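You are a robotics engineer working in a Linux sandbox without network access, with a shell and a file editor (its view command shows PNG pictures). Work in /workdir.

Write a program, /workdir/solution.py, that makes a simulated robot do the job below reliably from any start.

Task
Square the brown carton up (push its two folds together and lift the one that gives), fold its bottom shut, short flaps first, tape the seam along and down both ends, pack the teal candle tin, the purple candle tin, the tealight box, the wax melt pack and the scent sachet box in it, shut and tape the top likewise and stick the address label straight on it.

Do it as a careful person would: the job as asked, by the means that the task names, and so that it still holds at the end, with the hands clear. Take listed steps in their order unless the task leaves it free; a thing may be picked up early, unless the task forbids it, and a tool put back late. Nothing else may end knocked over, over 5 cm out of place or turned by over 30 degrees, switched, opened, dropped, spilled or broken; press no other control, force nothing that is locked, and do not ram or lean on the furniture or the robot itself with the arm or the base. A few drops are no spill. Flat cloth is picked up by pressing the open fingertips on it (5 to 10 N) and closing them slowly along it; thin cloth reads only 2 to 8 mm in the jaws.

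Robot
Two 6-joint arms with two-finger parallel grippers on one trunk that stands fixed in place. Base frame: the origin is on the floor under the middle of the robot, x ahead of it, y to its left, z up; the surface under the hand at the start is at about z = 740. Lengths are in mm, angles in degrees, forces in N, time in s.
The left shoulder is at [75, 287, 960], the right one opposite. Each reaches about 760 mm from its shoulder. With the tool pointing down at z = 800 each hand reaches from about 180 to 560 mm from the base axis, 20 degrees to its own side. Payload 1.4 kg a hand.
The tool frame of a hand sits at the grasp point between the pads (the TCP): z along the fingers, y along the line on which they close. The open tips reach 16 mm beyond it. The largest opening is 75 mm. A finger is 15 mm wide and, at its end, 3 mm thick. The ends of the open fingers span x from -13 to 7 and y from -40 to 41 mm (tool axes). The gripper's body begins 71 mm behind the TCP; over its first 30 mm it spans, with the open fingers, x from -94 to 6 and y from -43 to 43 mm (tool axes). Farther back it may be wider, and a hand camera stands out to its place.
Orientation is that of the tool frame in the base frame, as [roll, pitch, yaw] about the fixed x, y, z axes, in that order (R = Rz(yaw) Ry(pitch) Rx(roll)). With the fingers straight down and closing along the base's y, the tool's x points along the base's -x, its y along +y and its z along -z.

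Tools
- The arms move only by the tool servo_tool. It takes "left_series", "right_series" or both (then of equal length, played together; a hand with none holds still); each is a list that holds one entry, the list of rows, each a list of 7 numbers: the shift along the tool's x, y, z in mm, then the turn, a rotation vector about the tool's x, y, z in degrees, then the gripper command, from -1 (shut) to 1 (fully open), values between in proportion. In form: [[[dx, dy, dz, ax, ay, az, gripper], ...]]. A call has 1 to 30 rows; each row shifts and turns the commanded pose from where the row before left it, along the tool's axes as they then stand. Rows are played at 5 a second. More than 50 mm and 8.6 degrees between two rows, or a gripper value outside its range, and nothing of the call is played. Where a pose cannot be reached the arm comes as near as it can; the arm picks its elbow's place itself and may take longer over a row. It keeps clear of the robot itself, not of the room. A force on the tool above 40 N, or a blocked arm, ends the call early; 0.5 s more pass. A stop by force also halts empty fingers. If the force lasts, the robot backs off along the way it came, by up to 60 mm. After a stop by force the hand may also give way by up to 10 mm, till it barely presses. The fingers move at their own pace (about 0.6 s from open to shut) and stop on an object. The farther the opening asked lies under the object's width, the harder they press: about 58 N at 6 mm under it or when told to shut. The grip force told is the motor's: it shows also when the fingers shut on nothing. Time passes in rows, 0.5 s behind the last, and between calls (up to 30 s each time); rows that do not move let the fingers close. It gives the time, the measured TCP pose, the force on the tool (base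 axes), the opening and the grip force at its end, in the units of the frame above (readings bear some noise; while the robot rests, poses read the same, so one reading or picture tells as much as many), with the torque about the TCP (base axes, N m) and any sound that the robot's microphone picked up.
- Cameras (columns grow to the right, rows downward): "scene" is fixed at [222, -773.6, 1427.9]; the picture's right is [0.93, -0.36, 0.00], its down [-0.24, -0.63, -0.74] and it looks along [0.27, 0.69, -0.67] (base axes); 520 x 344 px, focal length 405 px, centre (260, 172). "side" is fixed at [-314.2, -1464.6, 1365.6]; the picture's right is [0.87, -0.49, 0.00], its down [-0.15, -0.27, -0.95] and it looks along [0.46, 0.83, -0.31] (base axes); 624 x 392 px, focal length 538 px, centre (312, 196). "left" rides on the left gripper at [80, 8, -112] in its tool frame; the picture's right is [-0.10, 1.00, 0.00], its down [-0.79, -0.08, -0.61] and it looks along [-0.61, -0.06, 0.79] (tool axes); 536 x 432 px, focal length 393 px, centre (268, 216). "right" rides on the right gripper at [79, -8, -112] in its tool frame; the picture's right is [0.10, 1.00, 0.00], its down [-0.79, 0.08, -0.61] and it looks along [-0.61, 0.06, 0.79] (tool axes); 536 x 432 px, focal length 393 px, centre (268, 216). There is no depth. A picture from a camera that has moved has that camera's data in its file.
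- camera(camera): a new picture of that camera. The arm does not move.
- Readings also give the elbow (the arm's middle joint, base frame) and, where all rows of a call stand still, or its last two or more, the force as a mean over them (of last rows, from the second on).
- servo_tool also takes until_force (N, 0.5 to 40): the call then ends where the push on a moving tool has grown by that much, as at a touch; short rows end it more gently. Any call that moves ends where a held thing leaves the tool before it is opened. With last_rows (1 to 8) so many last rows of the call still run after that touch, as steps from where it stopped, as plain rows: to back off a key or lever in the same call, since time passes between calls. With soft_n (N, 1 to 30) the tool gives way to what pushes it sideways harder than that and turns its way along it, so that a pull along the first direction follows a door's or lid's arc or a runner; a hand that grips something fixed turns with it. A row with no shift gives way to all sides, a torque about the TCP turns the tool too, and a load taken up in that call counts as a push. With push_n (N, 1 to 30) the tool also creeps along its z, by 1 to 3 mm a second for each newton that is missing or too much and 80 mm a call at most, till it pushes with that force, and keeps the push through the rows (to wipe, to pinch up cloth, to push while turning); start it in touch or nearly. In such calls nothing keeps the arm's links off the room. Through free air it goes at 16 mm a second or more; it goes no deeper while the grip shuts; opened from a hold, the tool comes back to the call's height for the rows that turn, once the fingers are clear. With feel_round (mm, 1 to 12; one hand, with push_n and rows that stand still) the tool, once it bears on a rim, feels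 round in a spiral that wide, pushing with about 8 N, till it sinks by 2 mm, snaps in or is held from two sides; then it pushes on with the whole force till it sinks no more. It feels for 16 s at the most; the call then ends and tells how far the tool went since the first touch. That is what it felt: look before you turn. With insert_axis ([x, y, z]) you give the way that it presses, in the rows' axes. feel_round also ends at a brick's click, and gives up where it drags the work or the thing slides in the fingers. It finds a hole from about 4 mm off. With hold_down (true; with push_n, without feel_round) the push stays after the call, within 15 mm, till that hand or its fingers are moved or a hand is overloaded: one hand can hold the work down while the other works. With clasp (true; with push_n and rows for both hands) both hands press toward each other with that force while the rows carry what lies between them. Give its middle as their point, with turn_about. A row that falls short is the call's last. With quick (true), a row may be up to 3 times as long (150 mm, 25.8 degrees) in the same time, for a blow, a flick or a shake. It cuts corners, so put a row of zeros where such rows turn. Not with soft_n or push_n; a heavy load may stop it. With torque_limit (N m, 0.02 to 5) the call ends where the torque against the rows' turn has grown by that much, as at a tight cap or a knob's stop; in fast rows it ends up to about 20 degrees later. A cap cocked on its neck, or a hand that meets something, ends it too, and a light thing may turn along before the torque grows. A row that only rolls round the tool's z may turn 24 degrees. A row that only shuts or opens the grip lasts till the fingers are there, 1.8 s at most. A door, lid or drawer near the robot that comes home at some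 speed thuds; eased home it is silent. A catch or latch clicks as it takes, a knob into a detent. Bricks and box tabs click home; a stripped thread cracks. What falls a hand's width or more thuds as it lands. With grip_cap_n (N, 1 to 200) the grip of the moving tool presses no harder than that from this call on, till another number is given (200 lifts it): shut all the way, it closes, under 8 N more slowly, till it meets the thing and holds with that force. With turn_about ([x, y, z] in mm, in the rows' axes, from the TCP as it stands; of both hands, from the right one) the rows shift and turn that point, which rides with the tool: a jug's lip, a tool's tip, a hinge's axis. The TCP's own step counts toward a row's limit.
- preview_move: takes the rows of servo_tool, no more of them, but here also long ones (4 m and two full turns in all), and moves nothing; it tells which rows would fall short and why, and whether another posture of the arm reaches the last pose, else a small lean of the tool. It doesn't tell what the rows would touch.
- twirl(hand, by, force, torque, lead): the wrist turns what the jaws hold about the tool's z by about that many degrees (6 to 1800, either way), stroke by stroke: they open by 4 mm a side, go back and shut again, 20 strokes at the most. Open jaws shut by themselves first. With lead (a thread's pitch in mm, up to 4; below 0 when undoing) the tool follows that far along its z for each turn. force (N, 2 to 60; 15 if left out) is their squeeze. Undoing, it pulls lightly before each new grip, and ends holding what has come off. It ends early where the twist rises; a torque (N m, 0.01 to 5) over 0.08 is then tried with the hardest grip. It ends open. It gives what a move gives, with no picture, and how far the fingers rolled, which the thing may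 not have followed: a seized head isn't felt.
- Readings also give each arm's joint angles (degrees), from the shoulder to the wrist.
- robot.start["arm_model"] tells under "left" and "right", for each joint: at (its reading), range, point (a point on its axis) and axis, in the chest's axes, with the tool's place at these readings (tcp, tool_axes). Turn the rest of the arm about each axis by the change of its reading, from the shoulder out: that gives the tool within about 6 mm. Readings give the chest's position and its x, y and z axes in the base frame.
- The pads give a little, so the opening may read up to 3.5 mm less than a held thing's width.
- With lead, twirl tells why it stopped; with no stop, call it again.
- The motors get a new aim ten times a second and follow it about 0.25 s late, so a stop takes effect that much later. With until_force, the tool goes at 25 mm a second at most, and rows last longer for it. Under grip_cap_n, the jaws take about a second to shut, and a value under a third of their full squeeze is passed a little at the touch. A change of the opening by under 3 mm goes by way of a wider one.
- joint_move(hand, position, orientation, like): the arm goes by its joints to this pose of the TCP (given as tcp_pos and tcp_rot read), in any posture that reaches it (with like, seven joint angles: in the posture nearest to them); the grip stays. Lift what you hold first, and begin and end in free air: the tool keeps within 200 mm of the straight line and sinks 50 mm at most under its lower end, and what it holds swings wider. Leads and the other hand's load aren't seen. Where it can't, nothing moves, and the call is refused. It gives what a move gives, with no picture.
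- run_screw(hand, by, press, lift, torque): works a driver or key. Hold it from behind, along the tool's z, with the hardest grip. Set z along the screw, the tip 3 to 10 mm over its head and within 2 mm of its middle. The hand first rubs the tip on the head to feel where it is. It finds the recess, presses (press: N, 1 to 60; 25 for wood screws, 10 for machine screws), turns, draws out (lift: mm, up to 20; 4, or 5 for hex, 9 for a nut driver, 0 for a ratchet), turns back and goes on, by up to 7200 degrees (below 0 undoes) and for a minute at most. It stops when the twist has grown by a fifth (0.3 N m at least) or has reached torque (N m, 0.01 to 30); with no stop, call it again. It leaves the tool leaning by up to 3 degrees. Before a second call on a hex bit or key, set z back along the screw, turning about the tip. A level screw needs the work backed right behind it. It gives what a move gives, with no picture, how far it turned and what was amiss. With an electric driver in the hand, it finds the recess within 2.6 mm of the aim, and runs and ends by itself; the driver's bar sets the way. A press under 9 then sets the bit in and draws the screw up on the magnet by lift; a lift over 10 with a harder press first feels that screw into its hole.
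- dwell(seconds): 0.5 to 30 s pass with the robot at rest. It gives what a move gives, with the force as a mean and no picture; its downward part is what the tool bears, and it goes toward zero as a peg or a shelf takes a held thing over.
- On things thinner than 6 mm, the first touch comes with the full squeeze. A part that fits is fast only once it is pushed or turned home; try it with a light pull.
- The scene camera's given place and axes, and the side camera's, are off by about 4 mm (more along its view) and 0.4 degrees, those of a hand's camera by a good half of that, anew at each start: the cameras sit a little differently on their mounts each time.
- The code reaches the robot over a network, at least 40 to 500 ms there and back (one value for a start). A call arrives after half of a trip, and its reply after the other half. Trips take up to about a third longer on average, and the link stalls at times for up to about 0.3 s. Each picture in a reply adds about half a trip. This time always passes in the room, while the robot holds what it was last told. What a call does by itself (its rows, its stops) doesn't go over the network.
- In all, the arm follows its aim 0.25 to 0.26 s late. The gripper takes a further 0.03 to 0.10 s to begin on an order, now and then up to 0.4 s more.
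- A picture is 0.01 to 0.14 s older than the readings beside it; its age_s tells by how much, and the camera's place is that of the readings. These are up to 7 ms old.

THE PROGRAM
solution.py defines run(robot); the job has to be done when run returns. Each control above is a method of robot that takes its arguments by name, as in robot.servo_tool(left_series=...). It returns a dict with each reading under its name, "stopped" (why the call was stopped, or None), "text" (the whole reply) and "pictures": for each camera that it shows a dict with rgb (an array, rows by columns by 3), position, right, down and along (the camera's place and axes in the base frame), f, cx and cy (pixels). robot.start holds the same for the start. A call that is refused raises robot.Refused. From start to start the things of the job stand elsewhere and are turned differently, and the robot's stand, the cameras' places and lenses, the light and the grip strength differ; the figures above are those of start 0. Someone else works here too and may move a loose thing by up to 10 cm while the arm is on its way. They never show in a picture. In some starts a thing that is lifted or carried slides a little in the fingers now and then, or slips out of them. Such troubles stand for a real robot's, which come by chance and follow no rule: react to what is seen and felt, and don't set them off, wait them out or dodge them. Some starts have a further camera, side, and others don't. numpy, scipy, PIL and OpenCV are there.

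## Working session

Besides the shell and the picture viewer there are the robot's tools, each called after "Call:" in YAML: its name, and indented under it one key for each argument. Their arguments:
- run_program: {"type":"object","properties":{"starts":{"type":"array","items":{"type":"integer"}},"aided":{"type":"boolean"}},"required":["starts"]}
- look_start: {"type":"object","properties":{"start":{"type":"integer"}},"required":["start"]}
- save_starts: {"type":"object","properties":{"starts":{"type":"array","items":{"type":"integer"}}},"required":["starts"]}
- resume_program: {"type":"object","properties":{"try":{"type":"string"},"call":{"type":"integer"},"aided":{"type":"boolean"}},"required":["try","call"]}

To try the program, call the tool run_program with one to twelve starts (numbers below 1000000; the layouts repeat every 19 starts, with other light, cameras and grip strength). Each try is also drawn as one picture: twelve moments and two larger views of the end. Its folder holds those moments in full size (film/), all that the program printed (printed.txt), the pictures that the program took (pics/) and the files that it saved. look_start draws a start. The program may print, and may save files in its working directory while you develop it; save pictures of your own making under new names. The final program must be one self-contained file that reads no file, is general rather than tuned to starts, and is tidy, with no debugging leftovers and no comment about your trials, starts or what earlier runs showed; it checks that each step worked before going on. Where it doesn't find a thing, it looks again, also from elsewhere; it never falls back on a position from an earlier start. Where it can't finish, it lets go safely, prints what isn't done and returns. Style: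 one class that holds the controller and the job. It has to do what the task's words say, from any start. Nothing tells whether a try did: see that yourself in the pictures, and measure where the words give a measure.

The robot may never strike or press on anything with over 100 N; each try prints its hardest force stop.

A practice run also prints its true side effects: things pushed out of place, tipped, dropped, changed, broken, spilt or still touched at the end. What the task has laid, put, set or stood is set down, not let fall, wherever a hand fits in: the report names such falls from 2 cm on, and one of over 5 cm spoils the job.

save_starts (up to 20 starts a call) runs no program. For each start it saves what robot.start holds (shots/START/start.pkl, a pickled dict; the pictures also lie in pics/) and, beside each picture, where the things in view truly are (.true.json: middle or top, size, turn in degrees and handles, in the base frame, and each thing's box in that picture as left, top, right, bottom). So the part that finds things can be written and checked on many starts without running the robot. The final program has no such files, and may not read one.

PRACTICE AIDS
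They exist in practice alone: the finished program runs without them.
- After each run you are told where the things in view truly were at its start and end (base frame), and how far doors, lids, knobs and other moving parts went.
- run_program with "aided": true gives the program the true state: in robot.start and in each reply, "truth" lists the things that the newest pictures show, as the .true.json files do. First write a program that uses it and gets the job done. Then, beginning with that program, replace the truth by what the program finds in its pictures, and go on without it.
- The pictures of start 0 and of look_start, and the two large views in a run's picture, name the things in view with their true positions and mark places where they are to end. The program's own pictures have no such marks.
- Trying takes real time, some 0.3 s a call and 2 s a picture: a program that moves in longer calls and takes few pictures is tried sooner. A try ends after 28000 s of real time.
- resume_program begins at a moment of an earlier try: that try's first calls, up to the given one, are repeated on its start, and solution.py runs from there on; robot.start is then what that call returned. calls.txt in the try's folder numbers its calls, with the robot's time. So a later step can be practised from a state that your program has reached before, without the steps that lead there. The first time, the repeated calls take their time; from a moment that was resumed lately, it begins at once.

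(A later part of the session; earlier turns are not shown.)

```bash
cd /workdir; cat src/f_carton.py
```

```text
    # Flaps

    def folding(self, short, starts, ends, radii, asides, stances=STANCES, offset=0):
        """Takes the free hands to two opposite flaps. Returns their paths for folding them and for letting them go.

        For the left and the right flap there are the angles from and to which it goes and the finger's distance
        from its crease. asides is the range for where along the creases the hands push, the left one with an offset.
        """
        shares = np.concatenate([[0, 0], np.linspace(0, 1, 9), [0.8, 0.62, 0.45]])
        gaps = vec(35, 20, *[4] * 10, 12, 30)
        angles = np.array([start + (end - start) * shares for start, end in zip(starts, ends)])

        def make(aside, *stances):
            paths = {}
            for k, hand in enumerate(HANDS):
                outward = rz(self.places[CARTON][2] + 90 * short + 90 * SIDE[hand])
                flap = outward @ ry(-angles[k])
                hinge = self.on_carton(0, 0, -4 * short) + outward[:, 0] * (HALF_LONG if short else HALF_WIDE)
                tips = hinge + radii[k] * flap[..., 2] + gaps[:, None] * flap[..., 0]
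                tips[0] += (100 - radii[k]) * UP
                lean = outward @ ry(stances[6 + k] * (0.5 - shares) * (ends[k] > starts[k])) @ outward.T
                paths[hand] = at_tip(tips + (SIDE[hand] * aside[..., None] + offset * (k == 0)) * outward[:, 1],
                                     lean @ tool(*stances[3 * k:3 * k + 3]))
            return {hand: path for hand, path in paths.items() if hand not in self.holding}

        def touched():
            return standing_blocks(self.places[CARTON], self.top,
                                   *((tuple(angles), 0) if short else (90, tuple(angles[::-1]))))

        self.blocks[CARTON] = standing_blocks(self.places[CARTON], self.top,
                                              *((starts, 0) if short else (90, starts[::-1])))
        return spelled(make, self.approach(CARTON, make, [asides, *stances] + [(-20, 10, 70)] * 2,
                                           lambda: self.obstacles(CARTON), touched, None))

    def fold(self, paths, backer=None):
        """Folds flaps along their paths, or a long one while a hand backs the carton. Tells if they resisted throughout."""
        self.play({hand: path[1:3] for hand, path in paths.items()}, step=15)
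        beside = {}
        if backer:
            inward = -SIDE[backer] * rz(self.places[CARTON][2])[:, 1]
            beside[backer] = [pushing(backer, pose, force * inward)
                              for pose, force in zip(paths[backer][3:11], (4, 5.5, 5.5, 4.5, 3, 1.5, 0, 0))]
        efforts = self.follow({hand: path[3:11] for hand, path in paths.items() if hand != backer}, 14, 0, beside)
        self.log('held', np.linalg.norm(efforts, axis=-1).T.round(1).tolist())
        return np.linalg.norm(efforts[2:], axis=-1).min() > 2.5

    def let_go(self, paths):
        self.play({hand: path[10:] + path[:1] for hand, path in paths.items()}, step=12)
        self.holding -= set(paths)
        self.log('let go')

    def fold_short(self):
        """Folds the short flaps far in and holds them, so that they spring back to level.

        The left hand is open: its two fingers keep the loose walls square.
        """
        yaw = self.places[CARTON][2]
        self.grip.update(left=OPEN, right=0)
        paths = self.folding(True, (0, 0), (152, 165), (48, 48), (-15, 0, 15),
                             [(yaw - 1, yaw, yaw + 1), (0, 25, 60), (-1, 0, 1), *STANCES[3:]])
        self.fold(paths)
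        self.wait(15)
        self.let_go(paths)

    def fold_long(self, ends, radii, folded):
        """Folds one long flap while the other hand backs the carton. Then the long flaps are folded this far."""
        self.grip['left'] = 0
        for _ in range(3):
            paths = self.folding(False, (0, 0), ends, radii, (-30, 10, 45))
            held = self.fold(paths, HANDS[ends.index(0)])
            self.wait(8 if held else 0.5)
            self.let_go(paths)
            if held:
                self.reshape((153, self.top, folded))
                return
        raise Failed('a long flap could not be folded')

    def shut_top(self):
        """Folds the short flaps and the near long one over the goods.

        These leave the left short flap no room to be bent far in, so it is held till the near long flap is on it.
        The hand that holds it has its other finger behind the far wall, which backs the carton.
        """
        yaw = self.places[CARTON][2]
        self.grip.update(left=60, right=0)
        short = self.folding(True, (0, 0), (100, 155), (36, 48), (-29, -28, -27),
                             [(yaw - 1, yaw, yaw + 1), (50, 65, 85), (-1, 0, 1), *STANCES[3:]], -30)
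        self.fold(short)
        self.wait(15)
        self.holding.add('left')
        self.let_go({'right': short.pop('right')})
        for _ in range(3):
            near = self.folding(False, (0, 0), (0, 90), (0, 58), (35, 60, 80))
            held = self.fold(near)
            self.wait(8 if held else 0.5)
            self.let_go(near)
            if held:
                break
        self.let_go(short)
        if not held:
            raise Failed('the near long flap could not be folded')
        self.reshape((153, self.top, (0, 50)))

    # The tape gun

    def gun_pose(self, place, mount, height=0):
        """The pose in which a hand holds the gun that lies at a place.

        The mount tells where on the handle the hand grips, and its yaw and pitch against the gun.
        """
        along, yaw, pitch = mount
        return within(place, along, GUN_GRIP[1], GUN_HEIGHT + height), tool(place[2] + yaw, pitch)

    def handling(self, goal):
        """The maker of the paths for taking the gun and for laying it down at a goal, if there is one."""
        def make(*mount):
            places = np.repeat([self.places[GUN], self.places[GUN] if goal is None else goal], 2, 0).T
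            return {'right': self.gun_pose(places, mount, vec(70, 0, 0, 60))}

        return make

    def take_gun(self, mounts, goal=None):
        """Takes the gun with a mount from these ranges, so that it can be laid down at the goal."""
        self.mount = self.approach(GUN, self.handling(goal), mounts, lambda: self.obstacles('table', GUN),
                                   lambda: self.blocks['table'], 52, ['right'])
        if self.gun_home is None:
            self.gun_home = self.places[GUN]
        self.settle('right', self.gun_pose(self.places[GUN], self.mount, 50))
        self.move('right', self.gun_pose(self.places[GUN], self.mount, 22), step=15)
        if self.lag('right')[2] < -4.5 or self.move('right', self.gun_pose(self.places[GUN], self.mount), until_force=15):
            raise Slipped
        self.set_grip('right', 0, rest=2, grip_cap_n=200)
        self.log('gun', self.width('right'))
        if self.state['stopped'] or abs(self.width('right') - 22) > 2.5:
            raise Slipped
        grip, rot = vec(self.mount[0], *GUN_GRIP[1:]), tool(*self.mount[1:])
        self.held['right'] = np.column_stack([(GUN_BALLS[:, :3] - grip) @ rot, GUN_BALLS[:, 3]])
        self.weight['right'] = (GUN_CENTRE - grip) @ rot
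        del self.blocks[GUN]
        self.shift('right', 30 * UP, step=15)

    def lay_gun(self, place):
        """Lays the gun down at a place."""
        down = self.gun_pose(place, self.mount)
        self.settle_over('right', down, 30)
        self.move('right', down, step=10)
        self.held['right'] = self.weight['right'] = None
        self.move('right', down)
        self.set_grip('right', 52)
        self.shift('right', 70 * UP, step=20)
        self.note(GUN, place)

    def regain_gun(self):
        """Lets go of the carton, lays the gun down if the hand still has it, and finds it again."""
        if 'left' in self.holding:
            self.reshape((153, self.top, 50))
        self.holding.clear()
        self.free('left')
        self.park('left')
        if self.held['right'] is not None and self.width('right') > 5:
            self.free('right')
            self.lay_gun(self.places[GUN])
        self.held['right'] = self.weight['right'] = None
        self.set_grip('right', 52)
        self.free('right')
        self.seek(GUN)

    def bring_gun(self, goal):
        """Lays the gun at a place, unless it is there."""
        for tries in range(10):
            way = goal - self.places[GUN]
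            if np.linalg.norm(way[:2]) < 22 + 2 * tries and abs(wrap(way[2])) < 5 + tries:
                return
            mounts = [(-125, -42, -41), (-1, 0, 1), (-10, 5, 52)]
            if self.plan(self.handling(goal), mounts, self.obstacles('table', GUN), self.blocks['table'], 52)[1] < 0:
                mounts[1] = (-25, 0, 25)
                if self.reach(GUN) > 480:
                    self.draw_in('right', GUN)
                    continue
            try:
                self.take_gun(mounts, goal)
                self.lay_gun(goal)
                if not self.spot(GUN, [self.look('right')]):
                    self.seek(GUN)
            except Slipped:
                self.regain_gun()
        raise Failed('the tape gun could not be laid in its place')

    def taping(self, along, height, lean, push=0, press=0):
        """The aim that has the gun's roller at this point of the seam, where it exerts these forces."""
        yaw = self.places[CARTON][2]
        rot = gun_rotation(yaw, lean) @ tool(*self.mount[1:])
        roller = self.on_carton(along, 0, height)
        pose = roller - rot @ self.roller, rot
        return loaded('right', pose, (roller, rz(yaw) @ vec(push, 0, -press))) if push or press else pose

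    def align_roller(self):
        """Finds with the left camera where the roller truly is, by the tape that runs round it."""
        self.roller = (ROLLER - GUN_GRIP) @ tool(*self.mount[1:])
        self.travel('right', self.taping(150, 25, 0))
        for _ in range(3):
            self.settle('right', self.taping(145, 20, 0))
            view = self.look('left')
            pos, rot = self.pose('right')
            spots = points(*np.meshgrid(np.arange(-35, 6, 5), -12, np.arange(-70, 71), indexing='ij'))[:, 0]
            spots = pos + (self.roller + spots @ tool(*self.mount[1:])) @ rot.T
            taped = np.nan_to_num(sample(view, coloured(view, 'tape'), spots), nan=0.4).mean(0)
            marks = np.convolve(taped, [-1] * 10 + [1] * 48 + [-1] * 10, 'same')
            off = marks.argmax() - 70.5
            self.log('roller', off, marks.max().round(1))
            if marks.max() < 15:
                raise Slipped
            self.roller += vec(0, 0, off) @ tool(*self.mount[1:])
            if abs(off) < 4:
                return

    def roll(self, *aim):
        """Leads the roller to an aim of taping and steers it back to the seam. Returns where it has got to."""
        if self.move('right', self.taping(*aim), step=8):
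            raise Failed('the tape gun was stopped')
        axes = rz(self.places[CARTON][2])
        pos, rot = self.pose('right')
        along, across, height = (pos + rot @ self.roller - self.on_carton(0, 0, 0)) @ axes
        self.sag['right'] -= 0.4 * np.clip(across, -5, 5) * axes[:, 1]
        self.log('roll', vec(*aim).round(1), vec(along, across, height).round(), self.force('right') @ axes, self.state.get('heard', '')[:8])
        return along, height

    def heard(self, sound):
        return sound in self.state.get('heard', '')

    def hold_flaps(self):
        """Presses both long flaps down with the left hand's open fingers."""
        def make(pitch, along):
            return {'left': at_tip(self.on_carton(along, 0, vec(75, 20, 3)), tool(self.places[CARTON][2], pitch))}

        numbers = self.approach(CARTON, make, [(37, 40, 43), (-65, -60, -50)], lambda: self.obstacles(CARTON),
                                lambda: [], OPEN)
        above, low, down = spelled(make, numbers)['left']
        self.settle('left', above)
        self.move('left', low, step=10)
        self.set_grip('left', 50)
        self.move('left', pushing('left', down, -6 * UP), pushing('left', down, -19 * UP), step=5)
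        self.holding.add('left')
        self.reshape((153, self.top, 90))
        self.find_seam()
        self.log('down')
        return down

    def find_seam(self):
        """Corrects the carton's place by the line that the left camera sees between the pressed flaps."""
        view = self.look('left')
        along, across = np.arange(-90, 91, 6), np.arange(-30, 30.1, 0.5)
        shade = sample(view, view.hsv[..., 2], self.on_carton(along[:, None], across, CARD))
        lines = np.minimum(np.nan_to_num(np.abs(shade / ndimage.median_filter(shade, (1, 21)) - 1)), 0.15)
        middles, slopes = np.meshgrid(np.arange(-20, 20.1, 0.5), np.arange(-0.1, 0.101, 0.005))
        columns = np.round(2 * (middles[..., None] + slopes[..., None] * along - across[0])).astype(int)
        marks = lines[np.arange(len(along)), columns].mean(-1)
        middle, slope = middles.flat[marks.argmax()], slopes.flat[marks.argmax()]
        self.log('seam', middle, np.degrees(slope).round(1), marks.max().round(3), np.median(marks).round(3))
        if marks.max() > 3 * np.median(marks):
            self.note(CARTON, vec(*self.on_carton(0, middle, 0)[:2], self.places[CARTON][2] + np.degrees(slope)))

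    def hold_aside(self, down):
        """Takes the left hand out of the gun's way, to press on the carton beside the seam."""
        path = [self.taping(*row) for row in filled(TAPING, 2)]

        def make(along, *stance):
            pos, rot = at_tip(self.on_carton(along, 60, 3 + np.zeros(len(path))), tool(*stance))
            return {'left': (pos, rot), 'right': tuple(np.array(parts) + 0 * like for parts, like
                                                       in zip(zip(*path), (pos, rot)))}

        numbers, _ = self.plan(make, [(-85, -20, 50), (-110, -35, 30), (0, 25, 60), (-75, -30, 10)],
                               self.obstacles(CARTON), self.blocks[CARTON], 0)
        aside = spelled(make, numbers)['left'][0]
        back = -rz(self.places[CARTON][2])[:, 0]
        self.move('left', down, shifted(down, 22 * UP + 5 * back), shifted(down, 42 * UP + 30 * back), step=10)
        self.gather({'left': shifted(aside, 30 * UP)})
        self.move('left', aside, pushing('left', aside, -12 * UP), pushing('left', aside, -25 * UP), step=8)
        return aside

    def tape_up(self):
        """Lays the tape up the right end and over its edge. Returns the height at which the roller runs on the top.

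        The push is eased at the edge, where the soft arm would else shoot on over the top.
        """
        low = max(-68, 43 - self.top)
        self.settle('right', self.taping(145, low, 0), step=15)
        self.roll(125, low, 0, -1)
        wall = self.roll(120, low, 0, -2.5)[0]
        for height in (low, -44, -21):
            self.roll(wall - 3, height, 0, -5.5)
        for height in (-21, *range(-10, 35, 4)):
            along, level = self.roll(wall, height, 0, -2.3)
            if along < wall - 14:
                break
        level = self.roll(along, level, 3, 0, 6)[1]
        for lift in (0, 4, 8):
            along, height = self.roll(45, level + lift, 12, 0, 6.5)
            if along < 65:
                return height
        raise Failed('the tape gun did not get over the edge')

    def tape_down(self, level):
        """Lays the tape along the top and down the left end, and tilts the gun till its blade cuts it."""
        for along, _, lean in filled(TAPING[:4], 2)[1:]:
            level = self.roll(along, level, lean, 0, 6.5)[1]
        for along in range(-95, -165, -5):
            wall, height = self.roll(along, level, lean, 0, 6.5)
            if height < level - 5.5:
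                break
        self.roll(wall, level - 20, lean, 0.5)
        push = 5.5
        for height in np.linspace(level - 25, level - min(85, self.top - 27), 4):
            wall = self.roll(wall, height, lean, push)[0]
            if wall > -85:
                raise Failed('the tape gun did not get down the left end')
            push += 0.8 * (not self.heard('rip'))
        for lean in range(56, 15, -6):
            self.roll(wall, height, lean, push)
            if self.heard('snap'):
                break
        self.move('right', self.taping(wall - 30, height + 10, 45), step=12)

    def tape(self):
        """Tapes the seam and both its ends, while the left hand holds the carton."""
        down = self.hold_flaps()
        self.take_gun([(-43, -42, -41), (179, 180, 181), (-16, -15, -14)])
        self.align_roller()
        level = self.tape_up()
        self.holding.add('right')
        aside = self.hold_aside(down)
        self.tape_down(level)
        self.move('left', aside, shifted(aside, 40 * UP), step=15)
        self.holding.clear()
        self.log('taped')
        self.park('left')
        self.lay_gun(self.places[GUN])

    def contrasts(self, ends=False):
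        """How much stronger the colour is where the tape belongs than beside it: along the top, and down the ends."""
        across, depths = np.arange(-57, 58, 3), np.arange(12, 37, 4)[:, None]
        left = self.peek('left', self.on_carton(-HALF_LONG * ends, 0, -20), 330, (0, 35, 0))
        self.park('left')
        scene = self.look('scene')
        parts = [(self.on_carton(np.arange(-90, 91, 15)[:, None], across, CARD), (scene, left))]
        if ends:
            right = self.peek('right', self.on_carton(HALF_LONG, 0, -20), 330, (100, 20, 0))
            parts += [(self.on_carton(HALF_LONG, across, -depths), (scene, right)),
                      (self.on_carton(-HALF_LONG, across, -depths), (left,))]
        contrasts = []
        for spots, views in parts:
            strengths = np.ma.masked_invalid([sample(view, view.hsv[..., 1], spots) for view in views])
            contrast = strengths[..., abs(across) < 16].mean(-1) - strengths[..., abs(across) > 35].mean(-1)
            contrasts.append(contrast.max(0).filled(0.2))
        self.log('tape contrast', *[str(np.int32(100 * contrast)) for contrast in contrasts])
        return contrasts

    def taped(self):
        """Tells whether the tape shows all along the seam and down both ends."""
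        self.locate()
        return np.concatenate(self.contrasts(True)).min() > 0.08
```

```bash
cd /workdir; cat src/a_sight.py
```

```text
def prism(length, width, low, high, middle=(0, 0)):
    """The corners of an upright box."""
    return np.array([[middle[0] + x * length / 2, middle[1] + y * width / 2, z]
                     for x in (-1, 1) for y in (-1, 1) for z in (low, high)])


def drum(radius, low, high, middle=(0, 0)):
    """Points round the two rims of an upright cylinder."""
    return np.array([[middle[0] + radius * cos(angle), middle[1] + radius * sin(angle), z]
                     for angle in range(0, 360, 15) for z in (low, high)])


def carton(across, top, long, skew):
    """The corners of the squared carton, with its ends skew and the long flaps, or far and near one, folded in."""
    flaps = [prism(2 * HALF_LONG, 0, top, top + FLAP * cos(angle), (0, side * (across / 2 - FLAP * sin(angle))))[1::4]
             for side, angle in zip((1, -1), np.broadcast_to(long, 2))]
    corners = np.vstack([prism(2 * HALF_LONG, across, 0, top), *flaps])
    shear, axis = np.eye(3), 2 if top == TUBE[1] else 1
    shear[axis, [0, axis]] = sin(skew), cos(skew)
    return corners @ shear


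def placed(parts, place):
    """The parts of a thing that stands on the table at place: x, y and yaw."""
    return [part @ rz(place[2]).T + vec(place[0], place[1], TABLE) for part in parts]


def corrected(pose, error):
    """A pose turned and shifted in its own axes."""
    return pose[0] + pose[1] @ error[3:], pose[1] @ Rotation.from_rotvec(error[:3], degrees=True).as_matrix()


def true_pose(hand, pose, error):
    """Where a tool truly is that reads this pose, given the errors of its six joints and of its mount."""
    joints = inverse(hand, pose)
    return corrected(forward(hand, joints + error[:6])[0], error[6:]) if slack(joints) > -90 else pose


def read_pose(hand, pose, error):
    """What a tool reads that truly has this pose."""
    joints = inverse(hand, corrected(pose, -error[6:]))
    return forward(hand, joints - error[:6])[0] if slack(joints) > -90 else pose


def true_camera(view, error):
    """The pose of a view's camera, given the error of its arm or of its mount."""
    if view.name not in HANDS:
        return corrected(view.stated, error)
    pos, rot = true_pose(view.name, view.tool, error)
    change = rot @ view.tool[1].T
    return pos + change @ (view.stated[0] - view.tool[0]), change @ view.stated[1]


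def project(view, spots):
    """Where points show in a view, as columns and rows."""
    local = (spots - view.camera[0]) @ view.camera[1]
    return view.centre + view.focus * local[..., :2] / np.maximum(local[..., 2:], 10.0)


def cast(view, pixels, height):
    """Where the rays of these pixels come to a height."""
    pos, rot = view.camera
    rays = np.concatenate([(pixels - view.centre) / view.focus, np.ones(pixels.shape[:-1] + (1,))], -1) @ rot.T
    return pos + rays * (height - pos[2]) / np.minimum(rays[..., 2:], -1e-3)


def sample(view, image, spots):
    """The values of an image at points of the room; nan where they are hidden or out of view."""
    columns, rows = np.moveaxis(np.round(project(view, spots)).astype(int), -1, 0)
    inside = (columns >= 0) & (columns < image.shape[1]) & (rows >= 0) & (rows < image.shape[0])
    columns, rows = columns * inside, rows * inside
    return np.where(inside & (view.clear[rows, columns] > 1), image[rows, columns], np.nan)


def brightening(views, lines, normals):
    """How much brighter the table is on one side of lines than on the other."""
    near, far = (np.array([sample(view, view.hsv[..., 2], lines + side * normals) for view in views])
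                 for side in (1, -1))
    seen = np.isfinite(near + far)
    rise = np.where(seen, np.clip((near - far) / (near + far + 0.1), -0.12, 0.12), 0)
    return rise.sum((0, -1)) / (seen.sum((0, -1)) + 20)


def coloured(view, colour):
    """The mask of the pixels that have one of the COLOURS."""
    (first, last), (pale, strong), (dark, bright) = COLOURS[colour]
    hue, saturation, value = np.moveaxis(view.hsv, -1, 0)
    return (((hue - first) % 360 <= last - first) & (saturation >= pale) & (saturation <= strong)
            & (value >= dark) & (value <= bright))


def contours_of(mask):
    return sorted(cv2.findContours(mask, cv2.RETR_EXTERNAL, cv2.CHAIN_APPROX_NONE)[0], key=len)[::-1]


def mend(mask):
    """Joins the pieces that a label and glare leave of a round thing."""
    pieces = [contour[:, 0] for contour in contours_of(mask)[:12] if len(contour) > 8]
    for piece in pieces:
        centre, radius = cv2.minEnclosingCircle(piece)
        near = [other for other in pieces if np.linalg.norm(other - centre, axis=1).min() < 1.2 * radius
                and len(other) > len(piece) / 8]
        cv2.fillConvexPoly(mask, cv2.convexHull(np.vstack(near + [piece])), 1)


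def patches(view, colour):
    """A colour's mask without holes, and its patches' outlines but for the stretches that are hidden."""
    if colour not in view.patches:
        mask = np.uint8(coloured(view, colour) & (view.clear > 0))
        mask = cv2.morphologyEx(mask, cv2.MORPH_OPEN, np.ones((2, 2)), anchor=(0, 0))
        mask = cv2.morphologyEx(np.roll(mask, (1, 1), (0, 1)), cv2.MORPH_CLOSE, np.ones((3, 3)))
        if colour in GLOSSY:
            mend(mask)
        contours = contours_of(mask)
        cv2.drawContours(mask, contours, -1, 1, cv2.FILLED)
        outlines = [spots[view.clear[spots[:, 1], spots[:, 0]] > 3] for spots in (c[:, 0] for c in contours)]
        view.patches[colour] = mask, [spots[::len(spots) // 150 + 1] for spots in outlines if len(spots) > 12]
    return view.patches[colour]


def outside(pixels, spots):
    """How far pixels lie outside the convex hull of points; below 0 within it."""
    corners = spots[cv2.convexHull(np.float32(spots), returnPoints=False)[:, 0]]
    edges = np.roll(corners, -1, 0) - corners
    normals = edges[:, ::-1] * (1, -1) / (np.linalg.norm(edges, axis=1)[:, None] + 1e-9)
    return (pixels @ normals.T - (corners * normals).sum(1)).max(1)


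def misfit(view, pixels, parts):
    """How far the pixels of a patch's rim lie from the outline of a thing made of convex parts."""
    return np.min([outside(pixels, project(view, part)) for part in parts], 0) + 1.0


def magnification(view, parts):
    """Pixels to the mm."""
    return view.focus / max((parts[0].mean(0) - view.camera[0]) @ view.camera[1][:, 2], 60.0)


def rim(view, colour, parts, gate):
    """The pixels of a colour's outlines that lie within gate mm of a thing's outline."""
    pixels = np.vstack(patches(view, colour)[1] + [np.zeros((0, 2))])
    return pixels[np.abs(misfit(view, pixels, parts)) < gate * magnification(view, parts) + 1.5]


def refine(residuals, numbers, expected, spread, rounds):
    """The numbers that make the residuals (pixels) small but for strays, and keep near what is expected."""
    numbers = np.array(numbers, float)
    for _ in range(rounds):
        errors = residuals(numbers)
        slopes = np.array([residuals(numbers + step) - errors for step in 0.02 * np.eye(len(numbers))]) / 0.02
        weights = 1 / (1 + (errors / (1 + 2 * np.median(np.abs(errors)) if len(errors) else 1)) ** 2)
        pull = 1 / np.broadcast_to(spread, len(numbers)) ** 2
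        step = np.linalg.solve(slopes * weights @ slopes.T + np.diag(pull),
                               slopes * weights @ errors + pull * (numbers - expected))
        numbers -= step
        if np.abs(step).max() < 0.1:
            break
    return numbers


def fit(views, colour, shape, guess, gates=(30, 10, 4)):
    """The numbers, near a guess, for which shape gives the parts that match a colour's outlines."""
    numbers = guess
    for gate in gates:
        rims = [(view, rim(view, colour, shape(numbers), gate)) for view in views]

        def residuals(trial):
            parts = shape(trial)
            return np.concatenate([misfit(view, pixels, parts) for view, pixels in rims])

        numbers = refine(residuals, numbers, guess, 6.0, 5)
    return numbers


def match(views, colour, parts):
    """How well a thing agrees with a colour along its outline (1 at best), and the share of that which is seen."""
    inner, outer, share = [], [], 0.0
    for view in views:
        size = magnification(view, parts)
        outlines = [project(view, part) for part in parts]
        ring = []
        for spots in outlines:
            corners = spots[cv2.convexHull(np.float32(spots), returnPoints=False)[:, 0]]
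            closed = np.vstack([corners, corners[:1]])
            run = np.concatenate([[0], np.cumsum(np.linalg.norm(np.diff(closed, axis=0), axis=1))])
            stops = np.linspace(0, run[-1], 61)
            ring.append(np.stack([np.interp(stops, run, closed[:, k]) for k in (0, 1)], -1))
        middles = np.vstack([(spots[1:] + spots[:-1]) / 2 for spots in ring])
        steps = np.vstack([np.diff(spots, axis=0) for spots in ring])
        normals = steps[:, ::-1] * (1, -1) / (np.linalg.norm(steps, axis=1)[:, None] + 1e-9) * (1.5 + 3 * size)
        bare = np.min([outside(middles + normals, spots) for spots in outlines], 0) > 0
        columns, rows = np.round(np.stack([middles - normals, middles + normals])[:, bare]).astype(int).transpose(2, 0, 1)
        height, width = view.clear.shape
        columns, rows = np.clip(columns, 0, width - 1), np.clip(rows, 0, height - 1)
        seen = (view.clear[rows, columns] > 1).all(0)
        within, without = patches(view, colour)[0][rows, columns][:, seen]
        inner += list(within)
        outer += list(without)
        share += seen.mean()
    return (np.mean(np.array(inner) > np.array(outer)) if inner else 0.0), share


def cover(view, colour, parts):
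    """The share of a thing's inside that shows its colour; what is hidden counts half."""
    mask = patches(view, colour)[0]
    return np.mean([np.nan_to_num(sample(view, mask, (part + part.mean(0)) / 2), nan=0.5).mean() for part in parts])


def midst(pixels):
    return (pixels.min(0) + pixels.max(0)) / 2


def search(view, colour, parts):
    """The places at which a thing matches a patch of its colour in a view, each with a mark for the match."""
    found = []
    for pixels in patches(view, colour)[1][:6]:
        guesses = []
        for part in parts:
            middle = part.mean(0)
            spots = cast(view, pixels, TABLE + middle[2])
            centre = cast(view, midst(pixels), TABLE + middle[2])
            span = np.ptp(spots, axis=0).max() / np.ptp(part, axis=0).max()
            if 0.3 < span < 3.5 and 120 < centre[0] < 900 and -850 < centre[1] < 560:
                shifts = (-45, 0, 45) if np.ptp(part[:, 0]) > 200 else [0]
                for yaw in range(-180, 180, 10) if len(parts) > 1 else range(-90, 90, 15) if len(part) < 24 else [0]:
                    place = vec(*(centre - rz(yaw) @ middle)[:2], yaw)
                    place += centre - cast(view, midst(project(view, placed([part], place)[0])), centre[2])
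                    guesses += [place + (x, y, 0) for x in shifts for y in shifts]

        def cost(place):
            there = placed(parts, place)
            errors = np.abs(misfit(view, pixels, there)) / magnification(view, there)
            return np.minimum(errors, 30).mean() - 30 * cover(view, colour, there)

        if guesses:
            place = fit([view], colour, lambda place: placed(parts, place), min(guesses, key=cost), (30, 12, 5))
            agreed, share = match([view], colour, placed(parts, place))
            if agreed > 0.6 and share > 0.3:
                found.append((place, (agreed - 0.6) / 0.4 * share))
    return found


def consensus(views, colour, parts, behind):
    """The (view, place) finds of a thing that agree with each other, the most telling one first.

    What lies at a greater x than behind is no part of the job.
    """
    found = [(view, *find) for view in views for find in search(view, colour, parts) if find[0][0] < behind]
    if not found:
        return []
    spots = np.array([place[:2] for _, place, _ in found])
    marks = vec(*[mark for *_, mark in found]) ** 2
    gaps = np.linalg.norm(spots[:, None] - spots, axis=-1)
    best = found[(marks * (1 + 3 * np.exp(-(gaps / 45) ** 2) @ marks)).argmax()][1]
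    period = 360 if len(parts) > 1 else 180 if len(parts[0]) < 24 else 1
    agreeing = {}
    for view, place, mark in sorted(found, key=lambda find: (find[1] is not best, -find[2])):
        if np.linalg.norm((place - best)[:2]) < 60 and abs(wrap(place[2] - best[2], period)) < 15:
            agreeing.setdefault(id(view), (view, place))
    return list(agreeing.values())


# Each thing's colour and its convex parts
TEAL, PURPLE, TEALIGHTS, WAX, SACHET = ('teal candle tin', 'purple candle tin', 'tealight box', 'wax melt pack',
                                        'scent sachet box')
CARTON, GUN, LABEL = 'carton', 'tape gun', 'label'
GOODS = (TEAL, PURPLE, TEALIGHTS, WAX, SACHET)
SHAPES = {TEAL: ('teal', [drum(26, 0, 38)]), PURPLE: ('purple', [drum(26, 0, 38)]),
          TEALIGHTS: ('yellow', [prism(82, 42, 0, 36)]), WAX: ('pink', [prism(90, 46, 0, 24)]),
          SACHET: ('green', [prism(60, 40, 0, 22)]), CARTON: ('brown', [prism(362, 250, 0, 9)]),
          GUN: ('red', [drum(37, 50, 52, (35, 8)), prism(131, 21, 12, 41, (-91, -18))]),
          LABEL: ('white', [prism(102, 62, 74, 75)])}
# The goods, when they lie on another side
TIPPED = {**dict.fromkeys((TEAL, PURPLE), [[drum(26, -19, 19)[np.arange(48) % 6 < 2] @ rx(90) + 26 * UP]]),
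          TEALIGHTS: [[prism(82, 36, 0, 42)], [prism(42, 36, 0, 82)]], WAX: [[prism(90, 24, 0, 46)]],
          SACHET: [[prism(60, 22, 0, 40)], [prism(40, 22, 0, 60)]]}
# The room that things take up, where that is more than their colour shows
BULK = {GUN: [prism(116, 116, 0, 58, (35, 8)), prism(131, 24, 0, 42, (-91, -18)), prism(110, 70, 0, 54, (112, -32))],
        LABEL: [prism(122, 120, 0, 75, (35, 0)), prism(100, 60, 72, 77)]}
LOOKOUTS = [('left', (330, 300)), ('left', (560, 300)), ('left', (700, 120)), ('right', (640, -80)),
            ('right', (330, -30)), ('right', (560, -620)), ('right', (350, -620)), ('right', (450, -300))]
# The goods' slots: along and across the carton, over the table, how far the hand leans there, and how far it slides
# them along at last. The tins go so far to the left that the right short flap can swing down past them.
SLOTS = {TEAL: (-32, 32, 8, 16, 0), PURPLE: (27, 32, 8, 16, -19), TEALIGHTS: (-46, -33, 8, -6, 0),
         WAX: (45, -30, 8, -8, 0), SACHET: (-13, 28, 45, 6, 0)}


def packing_grip(name):
    """The pitch and the offset of the grip with which the hand gets one of the goods into its slot."""
    return -15, abs(SLOTS[name][0]) - 22
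```

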